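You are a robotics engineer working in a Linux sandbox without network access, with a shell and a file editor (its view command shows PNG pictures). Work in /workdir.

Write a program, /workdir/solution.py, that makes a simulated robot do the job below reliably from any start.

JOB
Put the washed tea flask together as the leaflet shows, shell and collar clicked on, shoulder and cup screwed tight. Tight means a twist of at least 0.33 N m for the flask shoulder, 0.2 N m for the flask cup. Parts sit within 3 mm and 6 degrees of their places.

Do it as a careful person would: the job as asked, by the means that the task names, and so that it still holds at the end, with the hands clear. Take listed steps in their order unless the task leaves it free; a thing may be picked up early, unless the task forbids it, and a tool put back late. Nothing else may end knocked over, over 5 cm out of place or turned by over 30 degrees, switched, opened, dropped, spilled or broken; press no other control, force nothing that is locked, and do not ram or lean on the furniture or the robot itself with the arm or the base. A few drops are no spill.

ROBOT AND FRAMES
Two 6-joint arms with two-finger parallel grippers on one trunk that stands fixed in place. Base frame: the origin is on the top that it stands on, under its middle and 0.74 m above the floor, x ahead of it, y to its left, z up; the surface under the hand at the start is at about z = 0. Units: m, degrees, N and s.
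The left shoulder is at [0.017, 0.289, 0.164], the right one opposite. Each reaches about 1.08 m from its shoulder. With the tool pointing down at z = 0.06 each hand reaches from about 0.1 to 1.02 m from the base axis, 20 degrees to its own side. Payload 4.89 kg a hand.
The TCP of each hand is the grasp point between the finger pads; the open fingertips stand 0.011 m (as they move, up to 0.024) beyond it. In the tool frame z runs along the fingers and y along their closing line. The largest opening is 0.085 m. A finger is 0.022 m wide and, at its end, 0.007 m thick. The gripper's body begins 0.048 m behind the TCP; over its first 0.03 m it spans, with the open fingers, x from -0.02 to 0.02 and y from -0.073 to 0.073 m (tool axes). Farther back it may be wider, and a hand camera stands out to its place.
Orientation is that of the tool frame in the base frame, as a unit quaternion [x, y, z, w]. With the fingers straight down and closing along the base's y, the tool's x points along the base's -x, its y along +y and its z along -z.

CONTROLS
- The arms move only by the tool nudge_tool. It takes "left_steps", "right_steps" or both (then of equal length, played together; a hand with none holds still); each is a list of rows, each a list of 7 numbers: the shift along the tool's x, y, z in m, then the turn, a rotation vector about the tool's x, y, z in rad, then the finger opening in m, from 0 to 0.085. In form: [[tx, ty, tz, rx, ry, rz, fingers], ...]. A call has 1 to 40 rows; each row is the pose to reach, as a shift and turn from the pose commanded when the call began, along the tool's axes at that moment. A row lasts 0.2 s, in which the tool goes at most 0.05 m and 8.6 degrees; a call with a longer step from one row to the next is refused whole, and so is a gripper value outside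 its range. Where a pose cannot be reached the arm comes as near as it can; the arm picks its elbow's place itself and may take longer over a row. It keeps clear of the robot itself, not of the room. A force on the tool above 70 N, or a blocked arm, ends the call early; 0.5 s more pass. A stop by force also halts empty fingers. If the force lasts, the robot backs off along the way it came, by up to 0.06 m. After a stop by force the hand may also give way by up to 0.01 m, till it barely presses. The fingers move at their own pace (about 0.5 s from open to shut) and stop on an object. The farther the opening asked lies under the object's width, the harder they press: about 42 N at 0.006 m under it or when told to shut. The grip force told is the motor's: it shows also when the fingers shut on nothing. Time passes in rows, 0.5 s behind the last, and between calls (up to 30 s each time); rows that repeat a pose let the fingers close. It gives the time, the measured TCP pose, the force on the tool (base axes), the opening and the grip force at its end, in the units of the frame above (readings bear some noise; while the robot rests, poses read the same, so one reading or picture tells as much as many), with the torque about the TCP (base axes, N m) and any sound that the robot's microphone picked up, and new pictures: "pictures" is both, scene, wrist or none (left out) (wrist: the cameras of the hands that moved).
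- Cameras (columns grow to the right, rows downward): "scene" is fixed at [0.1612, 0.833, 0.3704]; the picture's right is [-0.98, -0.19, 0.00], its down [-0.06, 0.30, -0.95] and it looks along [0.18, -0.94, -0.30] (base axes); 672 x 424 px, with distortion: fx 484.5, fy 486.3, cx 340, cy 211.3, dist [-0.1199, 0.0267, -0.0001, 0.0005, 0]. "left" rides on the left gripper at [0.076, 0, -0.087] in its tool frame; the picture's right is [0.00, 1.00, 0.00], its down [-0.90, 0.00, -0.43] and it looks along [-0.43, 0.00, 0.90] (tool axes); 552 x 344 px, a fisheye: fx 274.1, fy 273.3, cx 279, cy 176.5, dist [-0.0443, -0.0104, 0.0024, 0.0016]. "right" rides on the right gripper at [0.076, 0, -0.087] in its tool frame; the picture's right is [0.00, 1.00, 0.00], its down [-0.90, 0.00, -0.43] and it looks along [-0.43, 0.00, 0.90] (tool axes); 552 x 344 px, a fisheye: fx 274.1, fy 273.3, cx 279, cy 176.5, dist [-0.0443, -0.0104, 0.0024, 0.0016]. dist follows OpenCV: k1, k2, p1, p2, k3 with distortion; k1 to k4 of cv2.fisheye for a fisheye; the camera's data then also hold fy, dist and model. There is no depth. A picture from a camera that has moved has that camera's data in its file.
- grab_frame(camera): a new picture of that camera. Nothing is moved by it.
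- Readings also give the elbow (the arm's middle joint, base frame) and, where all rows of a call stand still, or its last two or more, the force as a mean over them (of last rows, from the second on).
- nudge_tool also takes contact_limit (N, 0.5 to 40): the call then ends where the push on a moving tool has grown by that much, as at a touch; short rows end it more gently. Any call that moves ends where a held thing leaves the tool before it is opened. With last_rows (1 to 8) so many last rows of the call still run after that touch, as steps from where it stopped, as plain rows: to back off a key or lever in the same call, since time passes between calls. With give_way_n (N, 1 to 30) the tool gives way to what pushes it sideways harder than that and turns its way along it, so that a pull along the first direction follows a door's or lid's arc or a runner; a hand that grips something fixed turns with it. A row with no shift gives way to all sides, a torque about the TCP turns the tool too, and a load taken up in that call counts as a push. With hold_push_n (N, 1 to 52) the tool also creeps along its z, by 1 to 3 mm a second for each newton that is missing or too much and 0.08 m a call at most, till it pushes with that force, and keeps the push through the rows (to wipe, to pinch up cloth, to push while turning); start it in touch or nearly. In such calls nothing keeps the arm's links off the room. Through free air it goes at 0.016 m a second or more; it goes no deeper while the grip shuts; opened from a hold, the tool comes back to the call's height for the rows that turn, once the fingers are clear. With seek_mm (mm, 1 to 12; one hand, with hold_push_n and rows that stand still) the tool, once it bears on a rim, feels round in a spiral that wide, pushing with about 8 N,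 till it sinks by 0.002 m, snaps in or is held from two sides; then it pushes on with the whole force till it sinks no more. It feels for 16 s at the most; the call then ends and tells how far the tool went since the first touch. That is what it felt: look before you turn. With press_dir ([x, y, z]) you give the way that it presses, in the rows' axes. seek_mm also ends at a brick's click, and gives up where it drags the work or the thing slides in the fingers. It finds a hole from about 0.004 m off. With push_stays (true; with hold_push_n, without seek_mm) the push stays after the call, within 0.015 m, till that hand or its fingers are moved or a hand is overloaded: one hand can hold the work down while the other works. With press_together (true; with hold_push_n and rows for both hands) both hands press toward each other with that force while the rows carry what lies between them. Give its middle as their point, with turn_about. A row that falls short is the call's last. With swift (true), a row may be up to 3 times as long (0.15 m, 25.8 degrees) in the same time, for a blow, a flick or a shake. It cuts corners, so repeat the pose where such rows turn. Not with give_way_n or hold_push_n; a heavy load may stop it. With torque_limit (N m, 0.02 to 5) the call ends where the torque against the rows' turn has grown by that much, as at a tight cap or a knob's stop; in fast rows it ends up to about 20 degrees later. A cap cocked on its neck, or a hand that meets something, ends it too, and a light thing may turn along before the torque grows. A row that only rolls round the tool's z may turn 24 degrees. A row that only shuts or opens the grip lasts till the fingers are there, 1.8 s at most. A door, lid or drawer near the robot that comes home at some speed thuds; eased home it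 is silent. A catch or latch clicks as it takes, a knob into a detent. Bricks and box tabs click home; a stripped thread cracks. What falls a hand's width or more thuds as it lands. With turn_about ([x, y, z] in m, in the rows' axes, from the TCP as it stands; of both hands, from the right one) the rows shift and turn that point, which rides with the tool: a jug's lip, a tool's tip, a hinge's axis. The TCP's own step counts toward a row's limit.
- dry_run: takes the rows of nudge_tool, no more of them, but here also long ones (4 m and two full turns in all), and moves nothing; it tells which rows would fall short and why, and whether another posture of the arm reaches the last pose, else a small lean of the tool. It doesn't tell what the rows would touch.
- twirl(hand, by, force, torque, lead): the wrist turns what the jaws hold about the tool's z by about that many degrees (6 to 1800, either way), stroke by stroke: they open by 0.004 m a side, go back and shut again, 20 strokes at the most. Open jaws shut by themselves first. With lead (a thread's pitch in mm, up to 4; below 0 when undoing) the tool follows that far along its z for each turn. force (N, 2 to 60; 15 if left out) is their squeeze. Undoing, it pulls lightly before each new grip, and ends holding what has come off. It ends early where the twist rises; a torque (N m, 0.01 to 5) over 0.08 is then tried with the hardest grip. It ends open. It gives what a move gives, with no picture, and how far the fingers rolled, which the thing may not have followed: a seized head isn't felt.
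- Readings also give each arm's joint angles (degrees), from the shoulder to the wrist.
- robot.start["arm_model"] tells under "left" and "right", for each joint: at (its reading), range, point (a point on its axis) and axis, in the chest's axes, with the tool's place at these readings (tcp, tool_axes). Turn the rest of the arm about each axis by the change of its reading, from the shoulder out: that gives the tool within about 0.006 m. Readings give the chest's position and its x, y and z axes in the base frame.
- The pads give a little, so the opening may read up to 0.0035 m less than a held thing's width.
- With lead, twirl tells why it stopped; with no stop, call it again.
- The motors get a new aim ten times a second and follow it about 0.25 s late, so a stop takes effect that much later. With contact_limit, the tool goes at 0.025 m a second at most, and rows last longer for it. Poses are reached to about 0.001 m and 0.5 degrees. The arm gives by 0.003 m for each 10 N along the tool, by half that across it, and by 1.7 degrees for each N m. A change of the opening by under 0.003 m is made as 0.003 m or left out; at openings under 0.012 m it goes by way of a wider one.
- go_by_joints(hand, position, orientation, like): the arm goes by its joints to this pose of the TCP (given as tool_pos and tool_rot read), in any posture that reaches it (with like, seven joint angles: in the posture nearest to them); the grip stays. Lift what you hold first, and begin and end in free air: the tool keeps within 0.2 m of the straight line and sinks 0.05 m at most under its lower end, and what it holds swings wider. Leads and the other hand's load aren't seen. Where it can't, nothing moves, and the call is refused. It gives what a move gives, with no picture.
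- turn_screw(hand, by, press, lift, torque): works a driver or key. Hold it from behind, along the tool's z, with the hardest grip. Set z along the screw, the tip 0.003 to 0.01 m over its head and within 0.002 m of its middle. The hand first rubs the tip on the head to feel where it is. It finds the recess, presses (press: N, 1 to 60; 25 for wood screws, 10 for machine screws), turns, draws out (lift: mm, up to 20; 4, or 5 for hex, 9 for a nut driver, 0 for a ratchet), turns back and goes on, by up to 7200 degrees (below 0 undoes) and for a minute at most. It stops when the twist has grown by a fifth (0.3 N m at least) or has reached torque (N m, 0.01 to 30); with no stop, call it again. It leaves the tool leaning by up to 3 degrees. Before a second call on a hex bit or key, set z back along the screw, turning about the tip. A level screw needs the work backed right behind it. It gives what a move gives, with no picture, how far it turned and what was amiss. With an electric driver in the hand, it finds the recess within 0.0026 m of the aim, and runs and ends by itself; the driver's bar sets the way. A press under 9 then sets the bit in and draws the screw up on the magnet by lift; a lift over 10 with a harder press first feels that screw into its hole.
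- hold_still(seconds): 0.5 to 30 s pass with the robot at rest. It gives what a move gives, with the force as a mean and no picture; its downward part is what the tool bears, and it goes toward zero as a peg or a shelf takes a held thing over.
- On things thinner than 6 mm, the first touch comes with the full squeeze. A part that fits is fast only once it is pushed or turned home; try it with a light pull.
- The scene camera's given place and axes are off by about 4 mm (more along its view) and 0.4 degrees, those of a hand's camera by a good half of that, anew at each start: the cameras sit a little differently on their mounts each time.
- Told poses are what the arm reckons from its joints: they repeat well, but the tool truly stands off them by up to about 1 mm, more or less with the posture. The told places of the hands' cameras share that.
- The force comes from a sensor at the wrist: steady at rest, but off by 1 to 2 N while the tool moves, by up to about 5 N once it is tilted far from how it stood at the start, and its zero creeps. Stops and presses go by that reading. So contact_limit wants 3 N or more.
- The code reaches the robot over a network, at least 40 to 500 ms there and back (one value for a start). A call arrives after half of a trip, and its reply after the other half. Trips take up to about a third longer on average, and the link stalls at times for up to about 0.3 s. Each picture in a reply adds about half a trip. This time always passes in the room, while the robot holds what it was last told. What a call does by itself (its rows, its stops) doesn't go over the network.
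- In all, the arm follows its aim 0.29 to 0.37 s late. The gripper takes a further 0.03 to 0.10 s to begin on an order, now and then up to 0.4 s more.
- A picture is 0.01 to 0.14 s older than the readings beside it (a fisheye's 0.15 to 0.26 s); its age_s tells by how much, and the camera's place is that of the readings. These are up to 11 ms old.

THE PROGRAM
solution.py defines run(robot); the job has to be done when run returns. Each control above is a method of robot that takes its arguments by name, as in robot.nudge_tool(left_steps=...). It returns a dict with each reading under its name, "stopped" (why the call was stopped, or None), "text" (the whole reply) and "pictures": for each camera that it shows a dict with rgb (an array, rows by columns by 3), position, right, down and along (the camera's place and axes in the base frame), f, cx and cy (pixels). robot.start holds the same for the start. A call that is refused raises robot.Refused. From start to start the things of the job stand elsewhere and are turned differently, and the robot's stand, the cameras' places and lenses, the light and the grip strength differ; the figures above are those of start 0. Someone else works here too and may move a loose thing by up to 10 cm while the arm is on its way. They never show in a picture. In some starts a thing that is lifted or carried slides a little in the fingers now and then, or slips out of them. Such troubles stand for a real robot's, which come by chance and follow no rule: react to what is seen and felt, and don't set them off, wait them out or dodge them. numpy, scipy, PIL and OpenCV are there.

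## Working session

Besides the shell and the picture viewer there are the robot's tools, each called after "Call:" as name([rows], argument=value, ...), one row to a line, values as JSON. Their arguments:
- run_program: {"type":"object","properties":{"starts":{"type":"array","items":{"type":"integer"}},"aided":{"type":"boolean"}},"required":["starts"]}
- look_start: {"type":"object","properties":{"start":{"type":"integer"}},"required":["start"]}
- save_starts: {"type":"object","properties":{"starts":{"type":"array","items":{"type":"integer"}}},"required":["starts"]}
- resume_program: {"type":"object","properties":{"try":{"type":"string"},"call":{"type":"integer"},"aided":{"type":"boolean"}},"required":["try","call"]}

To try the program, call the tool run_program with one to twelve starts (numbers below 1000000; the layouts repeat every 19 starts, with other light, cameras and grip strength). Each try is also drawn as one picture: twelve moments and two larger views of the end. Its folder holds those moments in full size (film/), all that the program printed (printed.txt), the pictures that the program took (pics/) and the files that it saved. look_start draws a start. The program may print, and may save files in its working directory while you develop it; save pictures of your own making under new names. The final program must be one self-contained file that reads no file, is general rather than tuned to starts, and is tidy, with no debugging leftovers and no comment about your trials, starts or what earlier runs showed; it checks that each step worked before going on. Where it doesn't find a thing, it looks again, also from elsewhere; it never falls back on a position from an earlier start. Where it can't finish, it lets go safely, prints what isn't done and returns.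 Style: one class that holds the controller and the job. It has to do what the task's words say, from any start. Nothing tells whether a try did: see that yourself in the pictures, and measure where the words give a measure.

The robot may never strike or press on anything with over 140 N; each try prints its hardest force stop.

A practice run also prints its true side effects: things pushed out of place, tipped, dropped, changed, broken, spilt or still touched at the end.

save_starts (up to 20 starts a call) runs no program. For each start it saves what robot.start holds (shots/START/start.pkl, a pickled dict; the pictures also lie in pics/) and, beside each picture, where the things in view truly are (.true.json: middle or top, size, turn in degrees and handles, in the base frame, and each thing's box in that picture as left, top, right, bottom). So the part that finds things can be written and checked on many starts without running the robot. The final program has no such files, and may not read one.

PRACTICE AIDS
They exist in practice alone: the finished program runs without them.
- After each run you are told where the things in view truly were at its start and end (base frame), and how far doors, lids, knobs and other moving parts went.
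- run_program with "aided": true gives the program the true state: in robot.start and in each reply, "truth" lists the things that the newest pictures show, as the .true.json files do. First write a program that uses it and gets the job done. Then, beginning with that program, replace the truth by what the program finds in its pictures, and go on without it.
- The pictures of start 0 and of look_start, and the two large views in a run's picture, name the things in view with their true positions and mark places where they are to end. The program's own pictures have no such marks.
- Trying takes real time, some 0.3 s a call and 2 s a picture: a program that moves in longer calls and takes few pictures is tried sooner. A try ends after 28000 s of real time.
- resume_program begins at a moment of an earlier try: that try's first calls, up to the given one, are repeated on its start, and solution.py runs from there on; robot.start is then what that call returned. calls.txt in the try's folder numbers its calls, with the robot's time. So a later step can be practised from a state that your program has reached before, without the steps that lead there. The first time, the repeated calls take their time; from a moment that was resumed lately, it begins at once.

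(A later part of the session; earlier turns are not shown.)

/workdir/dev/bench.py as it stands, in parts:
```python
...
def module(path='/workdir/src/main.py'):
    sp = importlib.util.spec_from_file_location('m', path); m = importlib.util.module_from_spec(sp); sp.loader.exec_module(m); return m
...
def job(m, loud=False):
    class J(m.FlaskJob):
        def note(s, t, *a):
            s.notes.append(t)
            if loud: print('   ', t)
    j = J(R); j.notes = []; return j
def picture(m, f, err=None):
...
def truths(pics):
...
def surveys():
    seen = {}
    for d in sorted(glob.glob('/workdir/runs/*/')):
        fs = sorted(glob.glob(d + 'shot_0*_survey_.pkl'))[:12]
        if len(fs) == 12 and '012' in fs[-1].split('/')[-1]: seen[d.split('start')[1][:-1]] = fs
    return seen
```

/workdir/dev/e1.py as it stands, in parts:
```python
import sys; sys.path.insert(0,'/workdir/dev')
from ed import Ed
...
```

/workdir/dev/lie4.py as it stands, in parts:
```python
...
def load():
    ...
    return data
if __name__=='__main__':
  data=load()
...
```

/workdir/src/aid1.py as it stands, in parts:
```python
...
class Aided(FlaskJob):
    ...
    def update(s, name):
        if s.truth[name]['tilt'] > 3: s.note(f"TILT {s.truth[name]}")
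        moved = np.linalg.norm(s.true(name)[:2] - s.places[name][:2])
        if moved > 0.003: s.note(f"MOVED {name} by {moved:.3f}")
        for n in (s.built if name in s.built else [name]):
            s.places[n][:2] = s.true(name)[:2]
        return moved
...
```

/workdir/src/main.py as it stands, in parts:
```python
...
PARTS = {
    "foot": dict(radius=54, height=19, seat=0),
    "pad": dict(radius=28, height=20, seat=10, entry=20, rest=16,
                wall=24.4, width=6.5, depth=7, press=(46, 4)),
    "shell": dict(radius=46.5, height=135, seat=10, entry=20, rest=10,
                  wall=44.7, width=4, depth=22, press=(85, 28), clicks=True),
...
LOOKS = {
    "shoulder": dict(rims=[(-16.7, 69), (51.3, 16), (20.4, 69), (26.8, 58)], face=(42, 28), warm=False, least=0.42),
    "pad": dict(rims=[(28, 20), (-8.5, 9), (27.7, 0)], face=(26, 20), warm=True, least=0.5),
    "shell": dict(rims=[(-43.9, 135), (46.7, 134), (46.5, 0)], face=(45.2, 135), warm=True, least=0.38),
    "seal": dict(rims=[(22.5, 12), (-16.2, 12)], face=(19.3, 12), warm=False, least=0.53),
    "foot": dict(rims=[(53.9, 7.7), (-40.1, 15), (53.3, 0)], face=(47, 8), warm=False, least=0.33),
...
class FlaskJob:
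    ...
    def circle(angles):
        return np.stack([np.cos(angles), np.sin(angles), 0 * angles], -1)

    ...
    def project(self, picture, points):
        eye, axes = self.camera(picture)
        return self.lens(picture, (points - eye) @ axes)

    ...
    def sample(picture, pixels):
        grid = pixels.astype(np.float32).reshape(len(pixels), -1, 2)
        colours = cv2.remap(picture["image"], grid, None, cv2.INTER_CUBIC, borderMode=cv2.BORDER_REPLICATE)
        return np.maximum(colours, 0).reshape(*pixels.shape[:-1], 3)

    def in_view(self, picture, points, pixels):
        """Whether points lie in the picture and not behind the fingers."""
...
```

View /workdir/runs/089_start531/film.png

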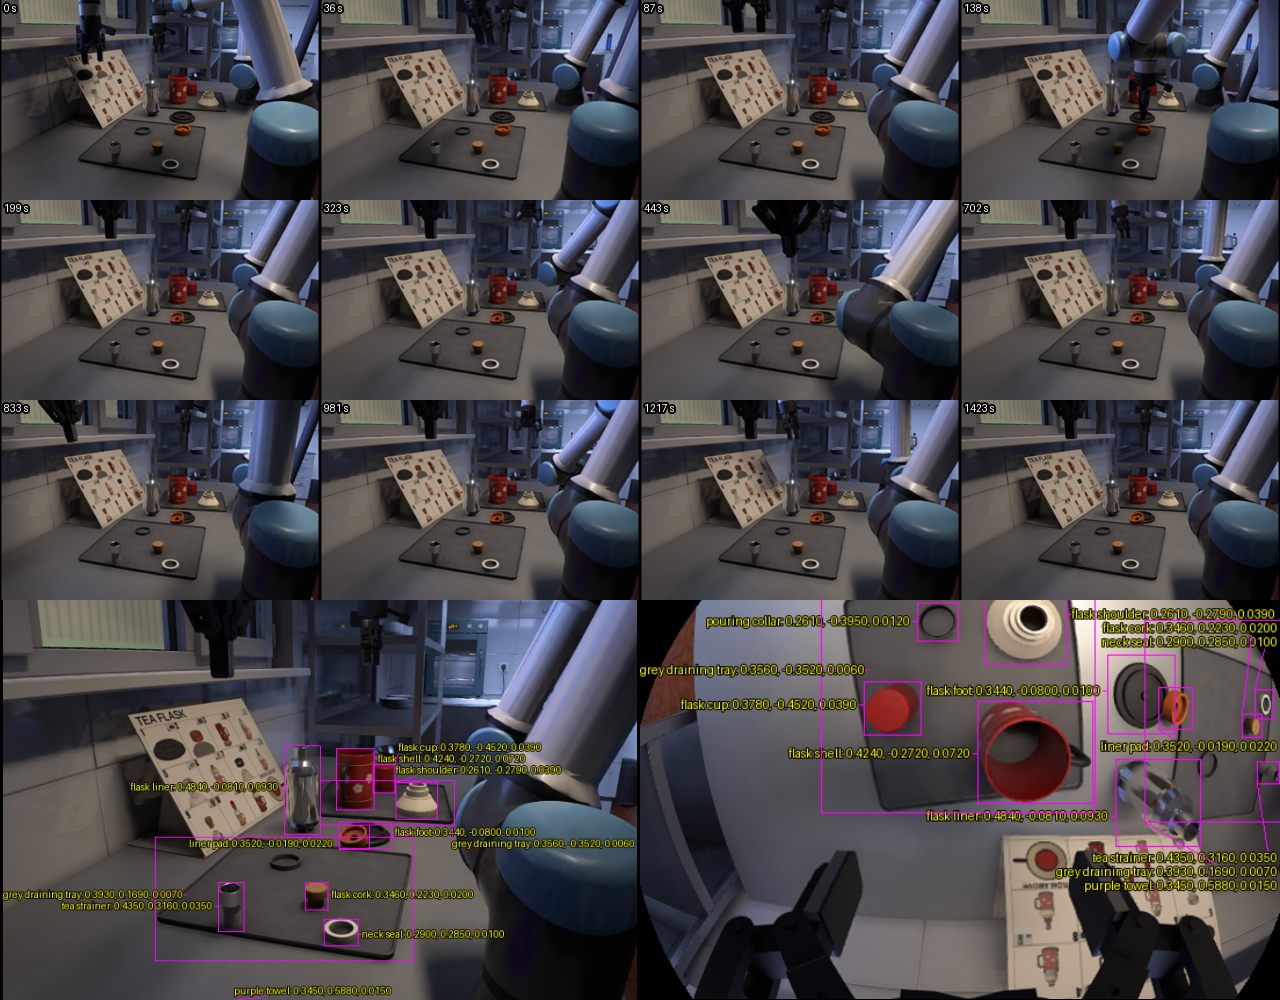

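View /workdir/runs/089_start535/film.png

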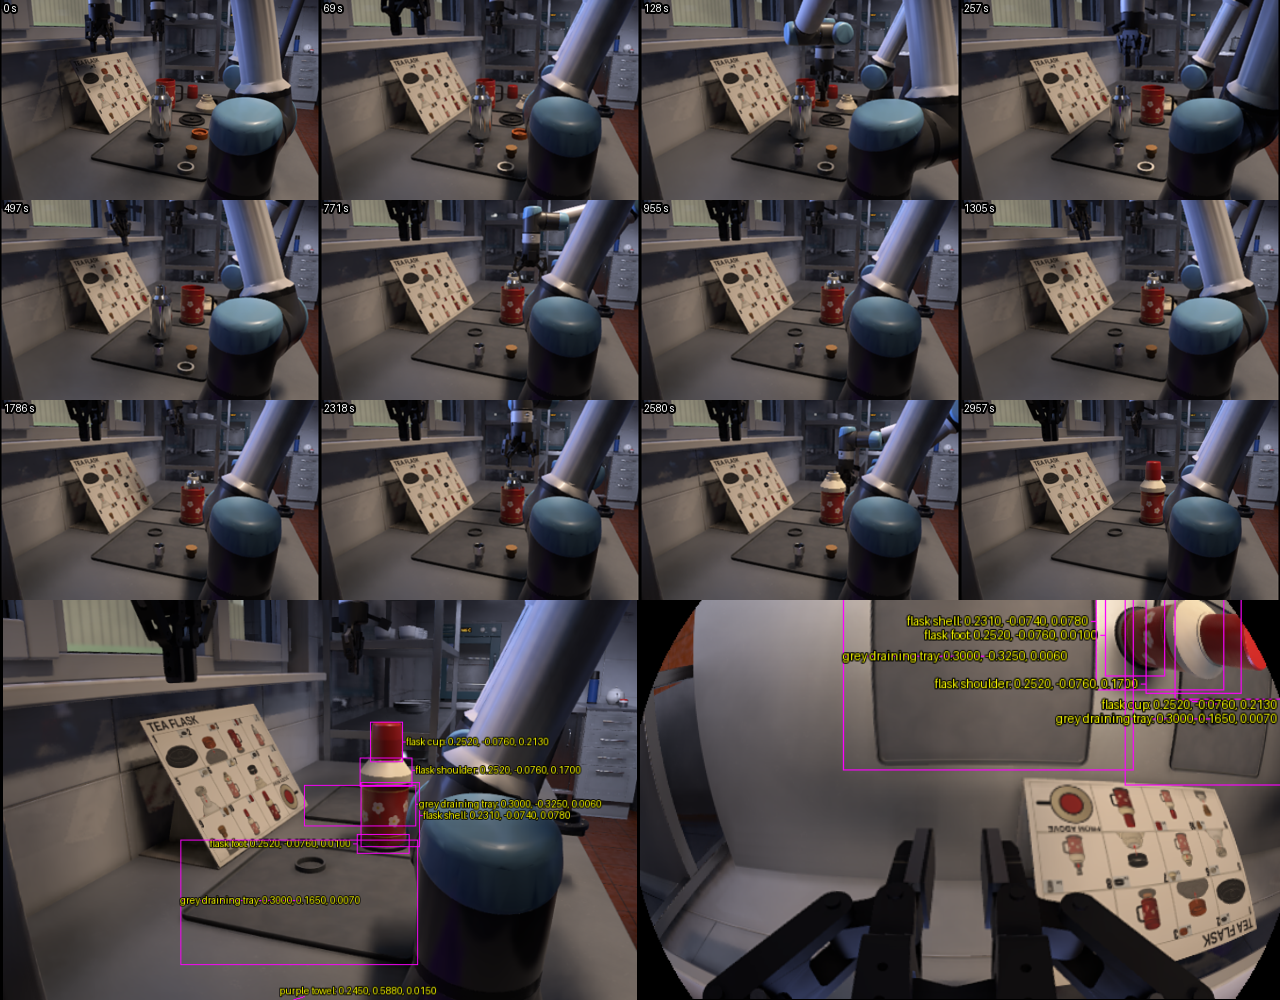

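View /workdir/runs/089_start528/film.png

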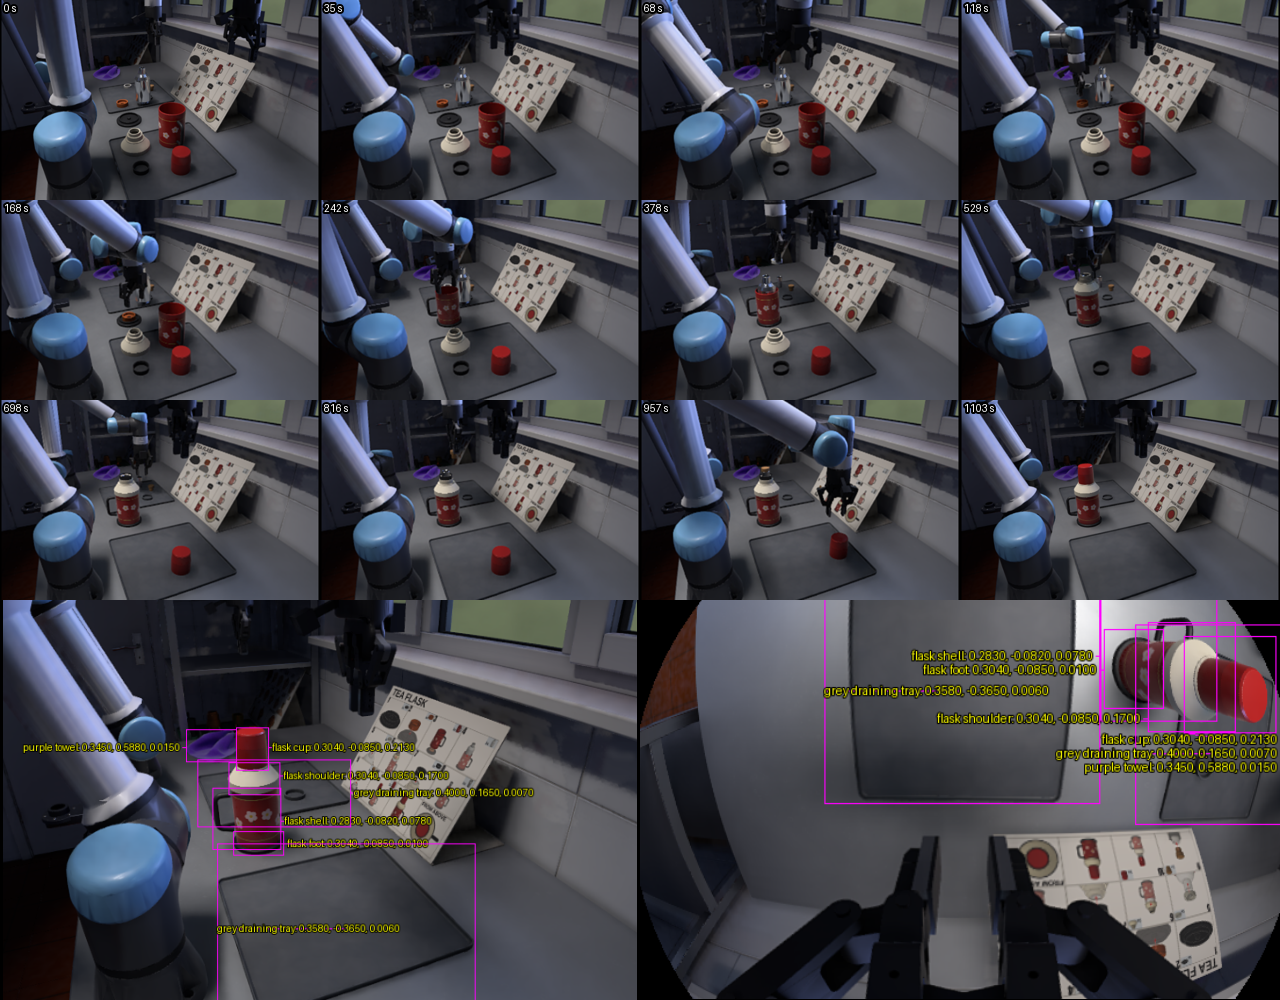

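```bash
cd /workdir && ls runs/089_start531 runs/089_start531/pics | head -120 && ls runs/089_start535/pics | wc -l
```

```text
runs/089_start531:
calls.txt
film
film.png
pics
printed.txt
solution.py

runs/089_start531/pics:
000_left.json
000_left.png
000_right.json
000_right.png
000_scene.json
000_scene.png
009_left.json
009_left.png
013_left.json
013_left.png
017_left.json
017_left.png
021_left.json
021_left.png
025_left.json
025_left.png
029_left.json
029_left.png
034_right.json
034_right.png
038_right.json
038_right.png
042_right.json
042_right.png
046_right.json
046_right.png
050_right.json
050_right.png
054_right.json
054_right.png
062_left.json
062_left.png
067_left.json
067_left.png
072_left.json
072_left.png
078_left.json
078_left.png
087_left.json
087_left.png
092_left.json
092_left.png
100_left.json
100_left.png
103_left.json
103_left.png
107_left.json
107_left.png
110_left.json
110_left.png
114_left.json
114_left.png
117_left.json
117_left.png
122_right.json
122_right.png
125_right.json
125_right.png
129_right.json
129_right.png
132_right.json
132_right.png
136_right.json
136_right.png
139_right.json
139_right.png
145_left.json
145_left.png
148_left.json
148_left.png
151_left.json
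151_left.png
155_left.json
155_left.png
158_left.json
158_left.png
162_left.json
162_left.png
166_right.json
166_right.png
169_right.json
169_right.png
173_right.json
173_right.png
176_right.json
176_right.png
179_right.json
179_right.png
183_right.json
183_right.png
187_left.json
187_left.png
191_left.json
191_left.png
194_left.json
194_left.png
197_left.json
197_left.png
200_left.json
200_left.png
204_left.json
204_left.png
208_right.json
208_right.png
212_right.json
212_right.png
215_right.json
215_right.png
218_right.json
218_right.png
221_right.json
850
```

```bash
cd /workdir && sed -n 1,5p runs/089_start535/calls.txt && ls runs/089_start535/pics/*.png | xargs -n1 basename | sed 's/.png//' | sort -n | tr '\n' ' ' | cut -c1-2500; cat dev/bench.py | head -70
```

```text
1 1.3 s nudge_tool
2 2.7 s nudge_tool
3 5.8 s nudge_tool
4 7.9 s nudge_tool
5 10.1 s nudge_tool
000_left 000_right 000_scene 009_left 012_left 016_left 020_left 024_left 028_left 033_right 037_right 040_right 044_right 048_right 052_right 060_left 066_left 071_left 077_left 086_left 091_left 096_left 099_left 121_right 126_right 130_right 135_right 144_right 148_right 153_right 156_right 180_left 184_left 189_left 194_left 203_left 207_left 214_left 217_left 220_left 223_left 227_left 230_left 234_right 238_right 241_right 244_right 247_right 251_right 256_left 259_left 262_left 265_left 268_left 272_left 276_right 279_right 282_right 286_right 289_right 292_right 297_left 300_left 303_left 306_left 309_left 313_left 317_right 320_right 323_right 326_right 330_right 333_right 337_left 340_left 344_left 347_left 350_left 353_left 357_right 361_right 364_right 367_right 370_right 373_right 379_left 384_left 388_left 393_left 402_left 406_left 410_left 413_left 432_left 436_left 440_left 446_left 460_left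 464_left 473_left 478_left 486_left 490_left 494_left 497_left 520_right 525_right 530_right 535_right 539_left 542_left 545_left 548_left 551_left 554_left 559_right 562_right 565_right 568_right 571_right 574_right 579_right 584_right 588_left 591_left 594_left 597_left 600_left 603_left 607_right 611_right 614_right 617_right 620_right 623_right 628_right 632_right 637_left 640_left 643_left 646_left 649_left 652_left 656_right 659_right 662_right 665_right 669_right 672_right 676_left 679_left 682_left 685_left 688_left 691_left 695_right 699_right 702_right 705_right 708_right 711_right 715_left 718_left 721_left 724_left 727_left 731_left 735_right 738_right 741_right 744_right 747_right 750_right 754_left 757_left 760_left 763_left 767_left 770_left 774_right 777_right 780_right 783_right 786_right 789_right 793_left 796_left 800_left 803_left 806_left 809_left 813_right 816_right 819_right 822_right 825_right 828_right 832_left 835_left 839_left 842_left 845_left 848_left 852_right 855_right 858_right 861_right 864_right 867_right 872_right 877_right 882_right 886_right 890_left 893_left 896_left 899_left 902_left 905_left 909_right 912_right 915_right 918_right 921_right 925_right 929_left 932_left 935_left 938_left 941_left 944_left 948_right 951_right 954_right 957_right 960_right 963_right 968_left 971_left 974_left 977_left 980_left 983_left 987_right 990_right 993_right 996_right 999_right 1002_right 1006_left 1009_left 1012_left 1016_left 1019_left 1022_left 1026_right 1029_right 1032_right 1035_right 1038_right 1041_right 1045_left 1048
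import sys, os, glob, pickle, importlib.util, time
import numpy as np, cv2
from scipy.spatial.transform import Rotation
cv2.setNumThreads(1)
np.set_printoptions(linewidth=200, suppress=True, precision=1)
def module(path='/workdir/src/main.py'):
    sp = importlib.util.spec_from_file_location('m', path); m = importlib.util.module_from_spec(sp); sp.loader.exec_module(m); return m
class R: start = {}
def job(m, loud=False):
    class J(m.FlaskJob):
        def note(s, t, *a):
            s.notes.append(t)
            if loud: print('   ', t)
    j = J(R); j.notes = []; return j
def picture(m, f, err=None):
    d = pickle.load(open(f, 'rb')); d['rgb'] = cv2.imdecode(d['rgb'], 1); d['file'] = f
    axes = Rotation.from_matrix(np.stack([d['right'], d['down'], d['along']], 1)).as_matrix()
    p, r = np.array(d['pos']), Rotation.from_quat(d['rot'])
    pos = p + r.apply(m.CAMERA)
    if err is not None:
        e = err[d['cam']]; pos = pos + axes @ e[:3]; axes = axes @ Rotation.from_rotvec(e[3:]).as_matrix()
    d.update(hand=d['cam'], tool=(p, r), opening=d['w'], position=pos, axes=axes, image=cv2.GaussianBlur(d['rgb'].astype(np.float32), (0, 0), 0.6), load=d.get('load'))
    return d
def truths(pics):
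    T = {}
    for p in pics:
        for t in p['truth']:
            n = t['name'].split()[-1]
            if 'foot_top_z' not in t: continue
            c = np.array([*t['centre'][:2], t['foot_top_z'][0]])
            if n == 'shell': c[:2] -= 0.021 * np.array([np.cos(np.radians(t['yaw'])), np.sin(np.radians(t['yaw']))])
            T[n] = c
    return T
def surveys():
    seen = {}
    for d in sorted(glob.glob('/workdir/runs/*/')):
        fs = sorted(glob.glob(d + 'shot_0*_survey_.pkl'))[:12]
        if len(fs) == 12 and '012' in fs[-1].split('/')[-1]: seen[d.split('start')[1][:-1]] = fs
    return seen
```

```bash
cd /workdir && python - <<'E'
import cv2, numpy as np
d='runs/089_start535/pics/'
fs=['044_right','048_right','052_right','520_right','525_right','530_right','535_right','568_right','571_right','574_right','579_right','584_right']
ims=[]
for f in fs:
    im=cv2.imread(d+f+'.png'); im=cv2.resize(im,None,fx=0.75,fy=0.75,interpolation=cv2.INTER_AREA)
    cv2.putText(im,f,(5,15),0,0.5,(0,255,255),1); ims.append(im)
cv2.imwrite('view/a535.png',np.vstack([np.hstack(ims[i:i+3]) for i in range(0,12,3)]))
E
cat runs/089_start535/pics/530_right.json; sed -n 518,540p runs/089_start535/calls.txt
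```

```text
{"position": [0.2216, -0.2728, 0.2513], "right": [-0.9647, -0.2631, -0.0008], "down": [-0.2376, 0.8697, 0.4325], "along": [-0.1131, 0.4174, -0.9016], "f": 274.1, "cx": 279.0, "cy": 176.5, "fy": 273.3, "dist": [-0.0443, -0.0104, 0.0024, 0.0016], "model": "fisheye", "age_s": 0.229}518 833.9 s grab_frame
519 838.1 s nudge_tool
520 839.2 s hold_still
521 839.2 s grab_frame
522 843.4 s nudge_tool
523 848.5 s dry_run
524 852.9 s nudge_tool
525 854.0 s hold_still
526 854.0 s grab_frame
527 854.1 s dry_run
528 860.9 s nudge_tool
529 861.9 s hold_still
530 862.0 s grab_frame
531 868.6 s nudge_tool
532 870.7 s nudge_tool
533 871.8 s hold_still
534 871.8 s grab_frame
535 874.6 s nudge_tool
536 875.7 s hold_still
537 875.7 s grab_frame
538 878.5 s nudge_tool
539 879.5 s hold_still
540 879.6 s grab_frame
```

View /workdir/view/a535.png

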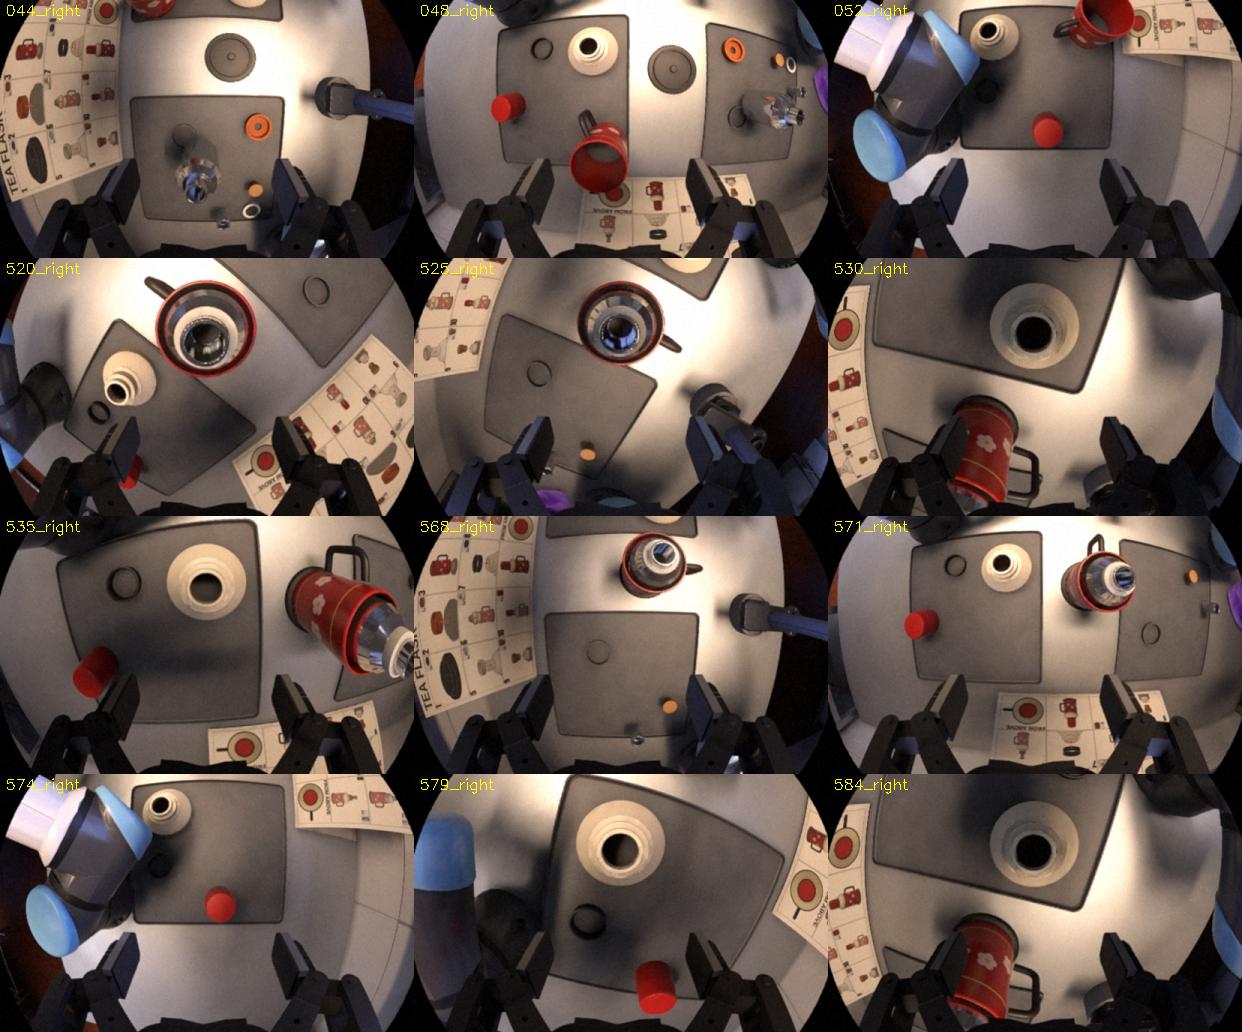

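```bash
cd /workdir && cat > dev/col.py <<'E'
import sys, json, glob, os
sys.path.insert(0,'/workdir/dev')
from bench import *
np.set_printoptions(precision=2)
m=module(); j=job(m)
def pic(f):
    d=json.load(open(f.replace('.png','.json'))); hand='left' if 'left' in f else 'right'
    rgb=cv2.imread(f)[...,::-1]
    axes=Rotation.from_matrix(np.stack([d['right'],d['down'],d['along']],1)).as_matrix()
    cam=np.array([[0,1,0],[-0.9,0,-0.43],[-0.43,0,0.9]]).T
    r=Rotation.from_matrix(axes@Rotation.from_matrix(cam).as_matrix().T)
    p=np.array(d['position'])-r.apply(m.CAMERA)
    d.update(hand=hand,tool=(p,r),opening=0.085,position=np.array(d['position']),axes=axes,rgb=rgb,image=cv2.GaussianBlur(rgb.astype(np.float32),(0,0),0.6),load=None,file=f)
    return d
def ratio(pics,name,place,table=None):
    radius,height=(table or m.LOOKS)[name]['face']
    points=place+m.MM*(radius*j.circle(np.arange(24)*np.pi/12)+height*m.UP)
    cs=[]
    for p in pics:
        px=j.project(p,points); cs+=list(j.sample(p,px)[j.in_view(p,points,px)]+3)
    cs=np.array(cs)
    return cs
if __name__=='__main__':
    d='/workdir/runs/089_start535/pics/'
    for f in ['044_right','048_right','052_right','530_right','535_right','571_right','574_right','579_right','584_right']:
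        p=pic(d+f+'.png'); cs=ratio([p],'shoulder',np.array([0.215,-0.24,0.004]))
        if len(cs): print(f,len(cs),np.median(cs,0),round(float(np.median(cs[:,0]/cs[:,2])),3), 'whole', np.median((p['image'][...,0]+3)/(p['image'][...,2]+3)).round(2))
E
python dev/col.py
```

```text
048_right 24 [252.11 207.41 167.07] 1.422 whole 1.26
052_right 24 [174.55 144.69 120.77] 1.428 whole 1.14
530_right 24 [156.33 129.78 104.24] 1.483 whole 1.27
535_right 24 [188.2  155.78 125.53] 1.518 whole 1.24
571_right 24 [241.55 197.9  157.68] 1.427 whole 1.28
574_right 24 [181.46 151.55 126.29] 1.401 whole 1.15
579_right 24 [179.56 147.35 118.48] 1.479 whole 1.21
584_right 24 [153.6  125.92 103.05] 1.495 whole 1.27
```

```bash
cd /workdir && cat > dev/col2.py <<'E'
import sys, json, glob, os
sys.path.insert(0,'/workdir/dev')
from col import *
from multiprocessing import Pool
def one(item):
    start,fs=item
    pics=[picture(m,f) for f in fs]
    T=truths(pics); out=[]
    for p in pics:
        im=p['image'][20:240:4,100:450:4]+3
        p['cast']=np.median(im[...,0]/im[...,2]); p['castg']=np.median(im[...,0]/im[...,1])
        full=p['image']+3; p['castall']=np.median(full[...,0]/full[...,2])
    for name in m.LOOKS:
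        if name not in T: continue
        top=T[name]+m.PARTS[name]['height']*m.MM*m.UP
        for p in pics:
            if np.linalg.norm((top-p['position'])[:2])<0.8*(p['position']-top)[2]:
                cs=ratio([p],name,T[name])
                if len(cs)>12: out.append((start,name,p['hand'],np.median(cs[:,0]/cs[:,2]),p['cast'],p['castall'],np.median(cs[:,0]/cs[:,1]),p['castg'],np.median(cs.max(1))))
    return out
if __name__=='__main__':
    S=surveys(); print(len(S))
    with Pool(4) as P: rows=sum(P.map(one,list(S.items())),[])
    pickle.dump(rows,open('/workdir/dev/col2.pkl','wb'))
    for name in m.LOOKS:
        # per start medians
        by={}
        for r in rows:
            if r[1]==name: by.setdefault(r[0],[]).append(r[3:])
        A=np.array([[np.median([x[0] for x in v]),np.median([x[0]/x[1] for x in v]),np.median([x[0]/x[2] for x in v]),np.median([x[3]/x[4] for x in v])] for v in by.values()])
        print(f"{name:9s} warm={m.LOOKS[name]['warm']!s:5s} n={len(A)}", ' | '.join(str(np.percentile(A[:,k],[0,5,50,95,100])) for k in range(4)))
    c=np.array([r[4] for r in rows]); print('cast',np.percentile(c,[0,5,50,95,100]))
E
nproc; time python dev/col2.py
```

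```text
2
104
shoulder  warm=False n=104 [1.08 1.11 1.24 1.37 1.44] | [1.14 1.16 1.2  1.24 1.27] | [1.14 1.18 1.22 1.28 1.34] | [1.04 1.05 1.06 1.08 1.09]
pad       warm=True  n=104 [2.17 2.28 2.65 3.   3.16] | [2.22 2.31 2.56 2.8  2.98] | [2.27 2.34 2.58 2.85 3.01] | [1.55 1.6  1.69 1.76 1.8 ]
shell     warm=True  n=104 [1.43 1.83 2.34 2.74 3.17] | [1.4  1.79 2.25 2.62 2.83] | [1.41 1.82 2.31 2.7  2.87] | [1.45 1.77 2.24 2.58 2.81]
seal      warm=False n=104 [0.92 0.98 1.09 1.17 1.24] | [1.   1.01 1.06 1.08 1.1 ] | [1.   1.03 1.07 1.1  1.13] | [0.97 0.99 1.02 1.02 1.03]
foot      warm=False n=104 [0.92 0.96 1.1  1.23 1.32] | [1.01 1.02 1.06 1.1  1.12] | [1.03 1.03 1.07 1.11 1.16] | [1.01 1.02 1.03 1.04 1.05]
cup       warm=True  n=104 [2.35 2.82 3.45 4.31 5.01] | [2.3  2.78 3.48 4.05 4.36] | [2.34 2.85 3.6  4.15 4.46] | [2.25 2.75 3.44 3.97 4.18]
cork      warm=True  n=104 [1.71 1.84 2.07 2.26 2.43] | [1.95 1.96 2.01 2.06 2.08] | [1.97 1.98 2.03 2.1  2.17] | [1.3  1.31 1.33 1.35 1.36]
collar    warm=False n=104 [0.74 0.84 1.04 1.18 1.26] | [0.85 0.9  1.02 1.06 1.09] | [0.86 0.93 1.04 1.1  1.12] | [0.95 0.98 1.02 1.04 1.06]
liner     warm=False n=104 [0.82 0.89 0.99 1.09 1.15] | [0.88 0.92 0.95 0.98 1.02] | [0.91 0.94 0.96 1.   1.02] | [0.97 0.98 0.99 1.01 1.01]
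strainer  warm=False n=104 [0.8  0.9  0.99 1.09 1.18] | [0.85 0.9  0.96 1.04 1.09] | [0.87 0.91 0.98 1.05 1.1 ] | [0.95 0.97 0.98 1.   1.01]
cast [0.77 0.91 1.03 1.15 1.22]
real	0m12.634s
user	0m20.083s
sys	0m2.819s
```

```bash
cd /workdir && cat > dev/col3.py <<'E'
import sys, json, glob, os
sys.path.insert(0,'/workdir/dev')
from col import *
from multiprocessing import Pool
def red(c):
    c=c+3; return c[...,0]**2/(c[...,1]*c[...,2])
def one(d):
    out=[]
    for f in sorted(glob.glob(d+'shot_*.pkl')):
        try: p=picture(m,f)
        except Exception as e: continue
        if 'truth' not in p or not p['truth']: continue
        T=truths([p]); cast=np.median(red(p['image'][::4,::4]))
        order=list(m.PARTS)
        on=[n for n in order if n in T and 'foot' in T and np.linalg.norm((T[n]-T['foot'])[:2])<0.004 and abs(T[n][2]-m.PARTS[n]['seat']*m.MM)<0.002]
        for name in T:
            if name not in m.LOOKS: continue
            if name in on and name!='foot': continue
            if name!='foot' and T[name][2]>0.007: continue
            table,key=(m.STAGES,on[-1] if on else 'foot') if name=='foot' else (m.LOOKS,name)
            top=T[name]+table[key]['face'][1]*m.MM*m.UP
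            if np.linalg.norm((top-p['position'])[:2])<0.4*(p['position']-top)[2] and (p['position']-top)[2]<0.26 and p['w']>0.0:
                try: cs=ratio([p],key,T[name],table)
                except Exception as e: continue
                if len(cs)>12: out.append((f,name+('/'+key if name=='foot' else ''),table[key]['warm'],np.median(cs[:,0]/cs[:,2]),np.median(red(cs-3))/cast,cast,p['w']))
    return out
if __name__=='__main__':
    ds=[d for d in sorted(glob.glob('/workdir/runs/*/')) if len(glob.glob(d+'shot_*.pkl'))>50][-60:]
    print(len(ds))
    with Pool(2) as P: rows=sum(P.map(one,ds),[])
    pickle.dump(rows,open('/workdir/dev/col3.pkl','wb'))
    for name in sorted({r[1] for r in rows}):
        A=np.array([r[3:6] for r in rows if r[1]==name]); w=[r[2] for r in rows if r[1]==name][0]
        print(f"{name:14s} warm={w!s:5s} n={len(A):4d}", ' | '.join(str(np.percentile(A[:,k],[0,2,50,98,100])) for k in range(3)))
E
time python dev/col3.py
```

```text
60
collar         warm=False n=  74 [0.7  0.75 0.98 1.16 1.18] | [0.71 0.75 1.05 1.19 1.22] | [0.77 0.81 0.99 1.16 1.23]
cork           warm=True  n=  84 [1.34 1.54 1.98 2.36 2.37] | [1.78 1.8  2.75 3.04 3.14] | [0.75 0.76 1.07 1.23 1.26]
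cup            warm=True  n=  50 [2.69 2.69 3.3  4.63 4.68] | [ 7.52  7.81 11.18 17.63 18.87] | [0.71 0.76 0.98 1.16 1.19]
foot/collar    warm=False n=  92 [0.93 1.01 1.19 1.32 1.34] | [1.03 1.08 1.26 1.33 1.36] | [0.77 0.78 1.03 1.22 1.23]
foot/cork      warm=True  n= 105 [1.34 1.4  1.98 3.79 4.31] | [ 1.49  1.57  2.56 14.27 18.76] | [0.84 0.86 1.01 1.19 1.19]
foot/foot      warm=False n= 179 [0.86 0.89 1.09 1.25 1.28] | [0.99 1.01 1.08 1.13 1.15] | [0.79 0.82 1.1  1.32 1.34]
foot/liner     warm=False n=  82 [0.76 0.84 1.02 1.18 1.2 ] | [0.87 0.92 1.04 1.17 1.2 ] | [0.77 0.78 1.01 1.21 1.23]
foot/pad       warm=False n= 108 [0.86 0.92 1.08 1.23 1.23] | [1.02 1.03 1.09 1.16 1.17] | [0.81 0.88 1.05 1.26 1.26]
foot/seal      warm=True  n= 109 [0.99 1.   1.32 2.05 2.35] | [1.08 1.1  1.55 3.94 5.19] | [0.87 0.88 1.03 1.23 1.24]
foot/shell     warm=True  n=  82 [1.15 1.25 1.73 2.76 2.84] | [1.26 1.51 2.83 6.89 6.98] | [0.78 0.8  1.06 1.21 1.24]
foot/shoulder  warm=False n=  86 [1.03 1.06 1.19 1.34 1.37] | [1.12 1.13 1.25 1.33 1.36] | [0.85 0.86 1.02 1.21 1.23]
foot/strainer  warm=False n=  81 [0.99 1.01 1.18 1.31 1.33] | [1.03 1.05 1.26 1.33 1.36] | [0.77 0.78 1.02 1.22 1.23]
liner          warm=False n=  95 [0.78 0.84 1.02 1.12 1.15] | [0.85 0.87 0.99 1.06 1.09] | [0.76 0.81 1.08 1.25 1.26]
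pad            warm=True  n= 108 [2.4  2.6  3.13 4.25 4.37] | [4.28 4.31 5.33 7.74 8.43] | [0.77 0.82 1.09 1.32 1.33]
seal           warm=False n=  53 [0.72 0.8  1.   1.22 1.22] | [0.68 0.76 1.02 1.17 1.19] | [0.76 0.76 1.03 1.22 1.22]
shell          warm=True  n= 122 [1.09 1.23 1.92 2.79 2.96] | [1.26 1.4  3.51 7.03 7.61] | [0.78 0.87 1.07 1.28 1.29]
shoulder       warm=False n=  56 [0.98 1.02 1.18 1.34 1.35] | [1.05 1.09 1.27 1.36 1.37] | [0.83 0.87 1.01 1.22 1.24]
strainer       warm=False n=  52 [0.72 0.79 0.98 1.1  1.14] | [0.63 0.67 0.95 1.07 1.08] | [0.76 0.78 1.04 1.23 1.25]
real	0m44.286s
user	0m56.146s
sys	0m3.432s
```

```bash
cd /workdir && sed -n 42,200p dev/bench.py; cat dev/ed.py; ls dev; cat src/aid.py; cat dev/xi.py dev/case.py; cat mk.sh
```

```text
class Ed:
    def __init__(s,p='/workdir/src/main.py'): s.p=p; s.t=open(p).read()
    def rep(s,a,b,n=1):
        assert s.t.count(a)>=1,('missing',a)
        assert n==0 or s.t.count(a)==n,(a,s.t.count(a))
        s.t=s.t.replace(a,b)
    def method(s,name,text):
        i=s.t.index(f'    def {name}(')
        if s.t[:i].endswith('    @staticmethod\n'): i-=len('    @staticmethod\n')
        import re
        m=re.compile(r'\n\n(    def |    @|    # ----|\ndef )').search(s.t,s.t.index(f'    def {name}('))
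        s.t=s.t[:i]+(text.strip('\n')+s.t[m.start():] if text else s.t[m.start()+2:])
    def save(s): open(s.p,'w').write(s.t)
bench.py
bench1.py
bench2.py
blur.py
c6.pkl
cal1.py
cal2.py
cam.py
camtool.py
camtool2.py
case.py
col.py
col2.pkl
col2.py
col3.pkl
col3.py
det1.py
det2.py
e1.py
ed.py
ex1.py
ex10.py
ex11.py
ex12.py
ex13.py
ex14.py
ex15.py
ex16.py
ex17.py
ex2.py
ex3.py
ex4.py
ex5.py
ex6.py
ex7.py
ex8.py
ex9.py
eyes.py
fit.py
fp.py
fp0.pkl
fp1.pkl
fp2.py
fp3.py
geo1.pkl
geo1.py
geo2.pkl
hough.pkl
hough1.py
inhand1.py
last_dev_solution.py
lay.py
lib.py
lie0.py
lie1.py
lie2.py
lie3.py
lie4.py
lie5.py
lie6.py
lie7.py
loc1.py
marg.py
mover1.py
over.py
pair1.py
prof.py
refine1.py
res.py
res2.py
res3.py
show.py
sl1.py
sl2.py
slide1.py
slide2.py
slide3.py
sum.sh
x1.py
x2.py
x3.py
x4.py
x5.py
x6.py
x7.py
x8.py
x9.py
xb.py
xbase.py
xc.py
xd.py
xe.py
xf.py
xg.py
xh.py
xi.py
xt.py


import pickle, sys, time
T0 = time.time()
class Aided(FlaskJob):
    truth = {}
    n = 0
    calls = 0
    limit = 1100
    def resume(s, folder, call):
        s.__dict__.update(pickle.load(open(f'/workdir/runs/{folder}/state_{call}.pkl', 'rb')))
        s.n = 100; return s
    log = None
    def note(s, text, loud=False):
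        if s.log is None: s.log = open('log.txt', 'w')
        s.log.write(f"[{s.state['time_s']}] {text}\n"); s.log.flush()
        if loud or text.startswith(('TROUBLE', 'MOVED', 'SLID', 'DONE')): print(f"[{s.state['time_s']}] {text}"[:200])
    def nudge(s, hand, rows, **limits):
        try:
            return super().nudge(hand, rows, **limits)
        finally:
            stopped = s.state['stopped']
            heard = [l for l in s.state['text'].splitlines() if l.startswith('heard') or 'out of reach' in l]
            if heard or (stopped and 'as much as was asked' not in stopped):
                s.note(f"   {hand} {heard} {stopped and stopped[:70]} at {s.state[hand+'_tool_pos']} w {s.state[hand+'_grip_width']} gf {s.state[hand+'_grip_force']}")
    def __init__(s, robot):
        super().__init__(robot)
        outer = s
        class Tap:
            def __getattr__(t, k):
                f = getattr(robot, k)
                if not callable(f) or k == "Refused": return f
                def g(**a):
                    outer.calls += 1
                    if outer.calls > outer.limit or time.time() - T0 > 5000: raise SystemExit('WATCHDOG')
                    outer.rep = f(**a)
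                    if 'pop' in ' '.join(l for l in outer.rep['text'].splitlines() if l.startswith('heard')): print('POP in', k, outer.built[-1])
                    return outer.rep
                return g
        s.robot = Tap()
    def look(s, hand):
        pic = super().look(hand)
        tag = sys._getframe(1).f_code.co_name + '_' + str(sys._getframe(1).f_locals.get('name', s.held['name'] if s.held else ''))
        tr = s.rep.get('truth', [])
        for t in tr:
            k = t['name'].split()[-1]
            if k in PARTS and k in s.truth and k not in s.built and k in s.places and np.linalg.norm(np.subtract(t['centre'], s.truth[k]['centre'])) > 0.003 or k == 'foot' and k in s.truth and np.linalg.norm(np.subtract(t['centre'], s.truth[k]['centre'])) > 0.003:
                s.note(f"MOVED {k} {s.truth[k]['centre']} -> {t['centre']} tilt {t['tilt']} ({tag})")
            s.truth[k] = t
        s.n += 1
        d = dict(s.rep['pictures'][hand]); d['truth'] = tr; d['cam'] = hand; d['tag'] = tag; d['time'] = s.state['time_s']
        d['pos'] = s.state[hand+'_tool_pos']; d['rot'] = s.state[hand+'_tool_rot']; d['w'] = s.state[hand+'_grip_width']
        d['built'] = list(s.built); d['held'] = s.held and dict(s.held, axes=s.held['axes'].as_quat(), picture=None)
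        d['places'] = dict(s.places); d['mount'] = s.mounts[hand]; d['doubt'] = s.doubts[hand]; d['load'] = pic['load']
        d['rgb'] = cv2.imencode('.png', pic['rgb'])[1]
        pickle.dump(d, open(f'shot_{s.n:03d}_{tag}.pkl', 'wb'))
        s.note(f"shot {s.n} {tag}")
        return pic
    def true(s, n):
        t = s.truth[n]; c = np.array([*t['centre'][:2], t['foot_top_z'][0]])
        if n == 'shell':
            c = c - 0.021 * s.circle(np.radians(t['yaw']))
        return c
    def survey(s, names):
        super().survey(names)
        if s.truth:
            s.note('survey errors ' + ' '.join(f"{n} {np.round((s.places[n]-s.true(n))/MM,1)}" for n in names) + f" handle {s.wrap(s.handle - s.truth['shell']['yaw']):.0f}")
    def locate(s, hand, name, *a):
        super().locate(hand, name, *a)
        if s.truth:
            s.note(f"locate error {hand} {name} {np.round((s.places[name]-s.true(name))/MM,1)} mount {np.round(s.mounts[hand]*1e3,1)}")
    def report_held(s):
        if s.truth:
            hand = s.held['hand']; n = s.held['name']; p, r = s.pose(hand)
            b = r.inv().apply(s.true(n) - p)
            s.note(f"held {n} true-believed {np.round((b-s.held['bottom'])*1e3,1)} tilt {s.truth[n]['tilt']} w {s.state[hand+'_grip_width']} gf {s.state[hand+'_grip_force']}")
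    def see_grip(s, hand, w):
        super().see_grip(hand, w); s.report_held()
    def see_slide(s, picture):
        super().see_slide(picture); s.report_held()
        d = np.linalg.norm(s.held['bottom'] - s.held['gripped'])
        if d > 0.002: s.note(f"SLID {s.held['name']} {d*1e3:.1f}")
    def start_afresh(s):
        s.look(s.hand)
        if s.truth: s.note('TRUTH ' + ' '.join(f"{n} {t['centre']} tilt {t['tilt']}" for n, t in s.truth.items() if n == list(PARTS)[len(s.built)]), True)
        s.note(f"afresh call {s.calls}"); s.keep()
        super().start_afresh()
    def keep(s):
        pickle.dump({k: v for k, v in s.__dict__.items() if k not in ('robot', 'log', 'rep')} | {'truth': s.truth}, open(f'state_{s.calls}.pkl', 'wb'))
    def fit_part(s, name):
        s.note(f"===== {name} call {s.calls}"); s.keep()
        super().fit_part(name)

def run(robot):
    Aided(robot).run()

def run(robot):
    s = Dropper(robot).resume(*CASE); s.state = robot.start; s.calls = 0
    s.opening[s.hand] = robot.start[s.hand + '_grip_width']
    try:
        s.start_afresh()
        print('now', s.truth['liner']['centre'], s.truth['liner']['tilt'])
    except (RuntimeError, robot.Refused) as e:
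        print('trouble', e)
    s.clear_hands()
CASE = ('085_start220', 162)
#!/bin/sh
# build a practice solution: main + logging wrapper (+ optional experiment)
cd /workdir; cat src/main.py src/aid.py "$@" > solution.py; python -m py_compile solution.py
```

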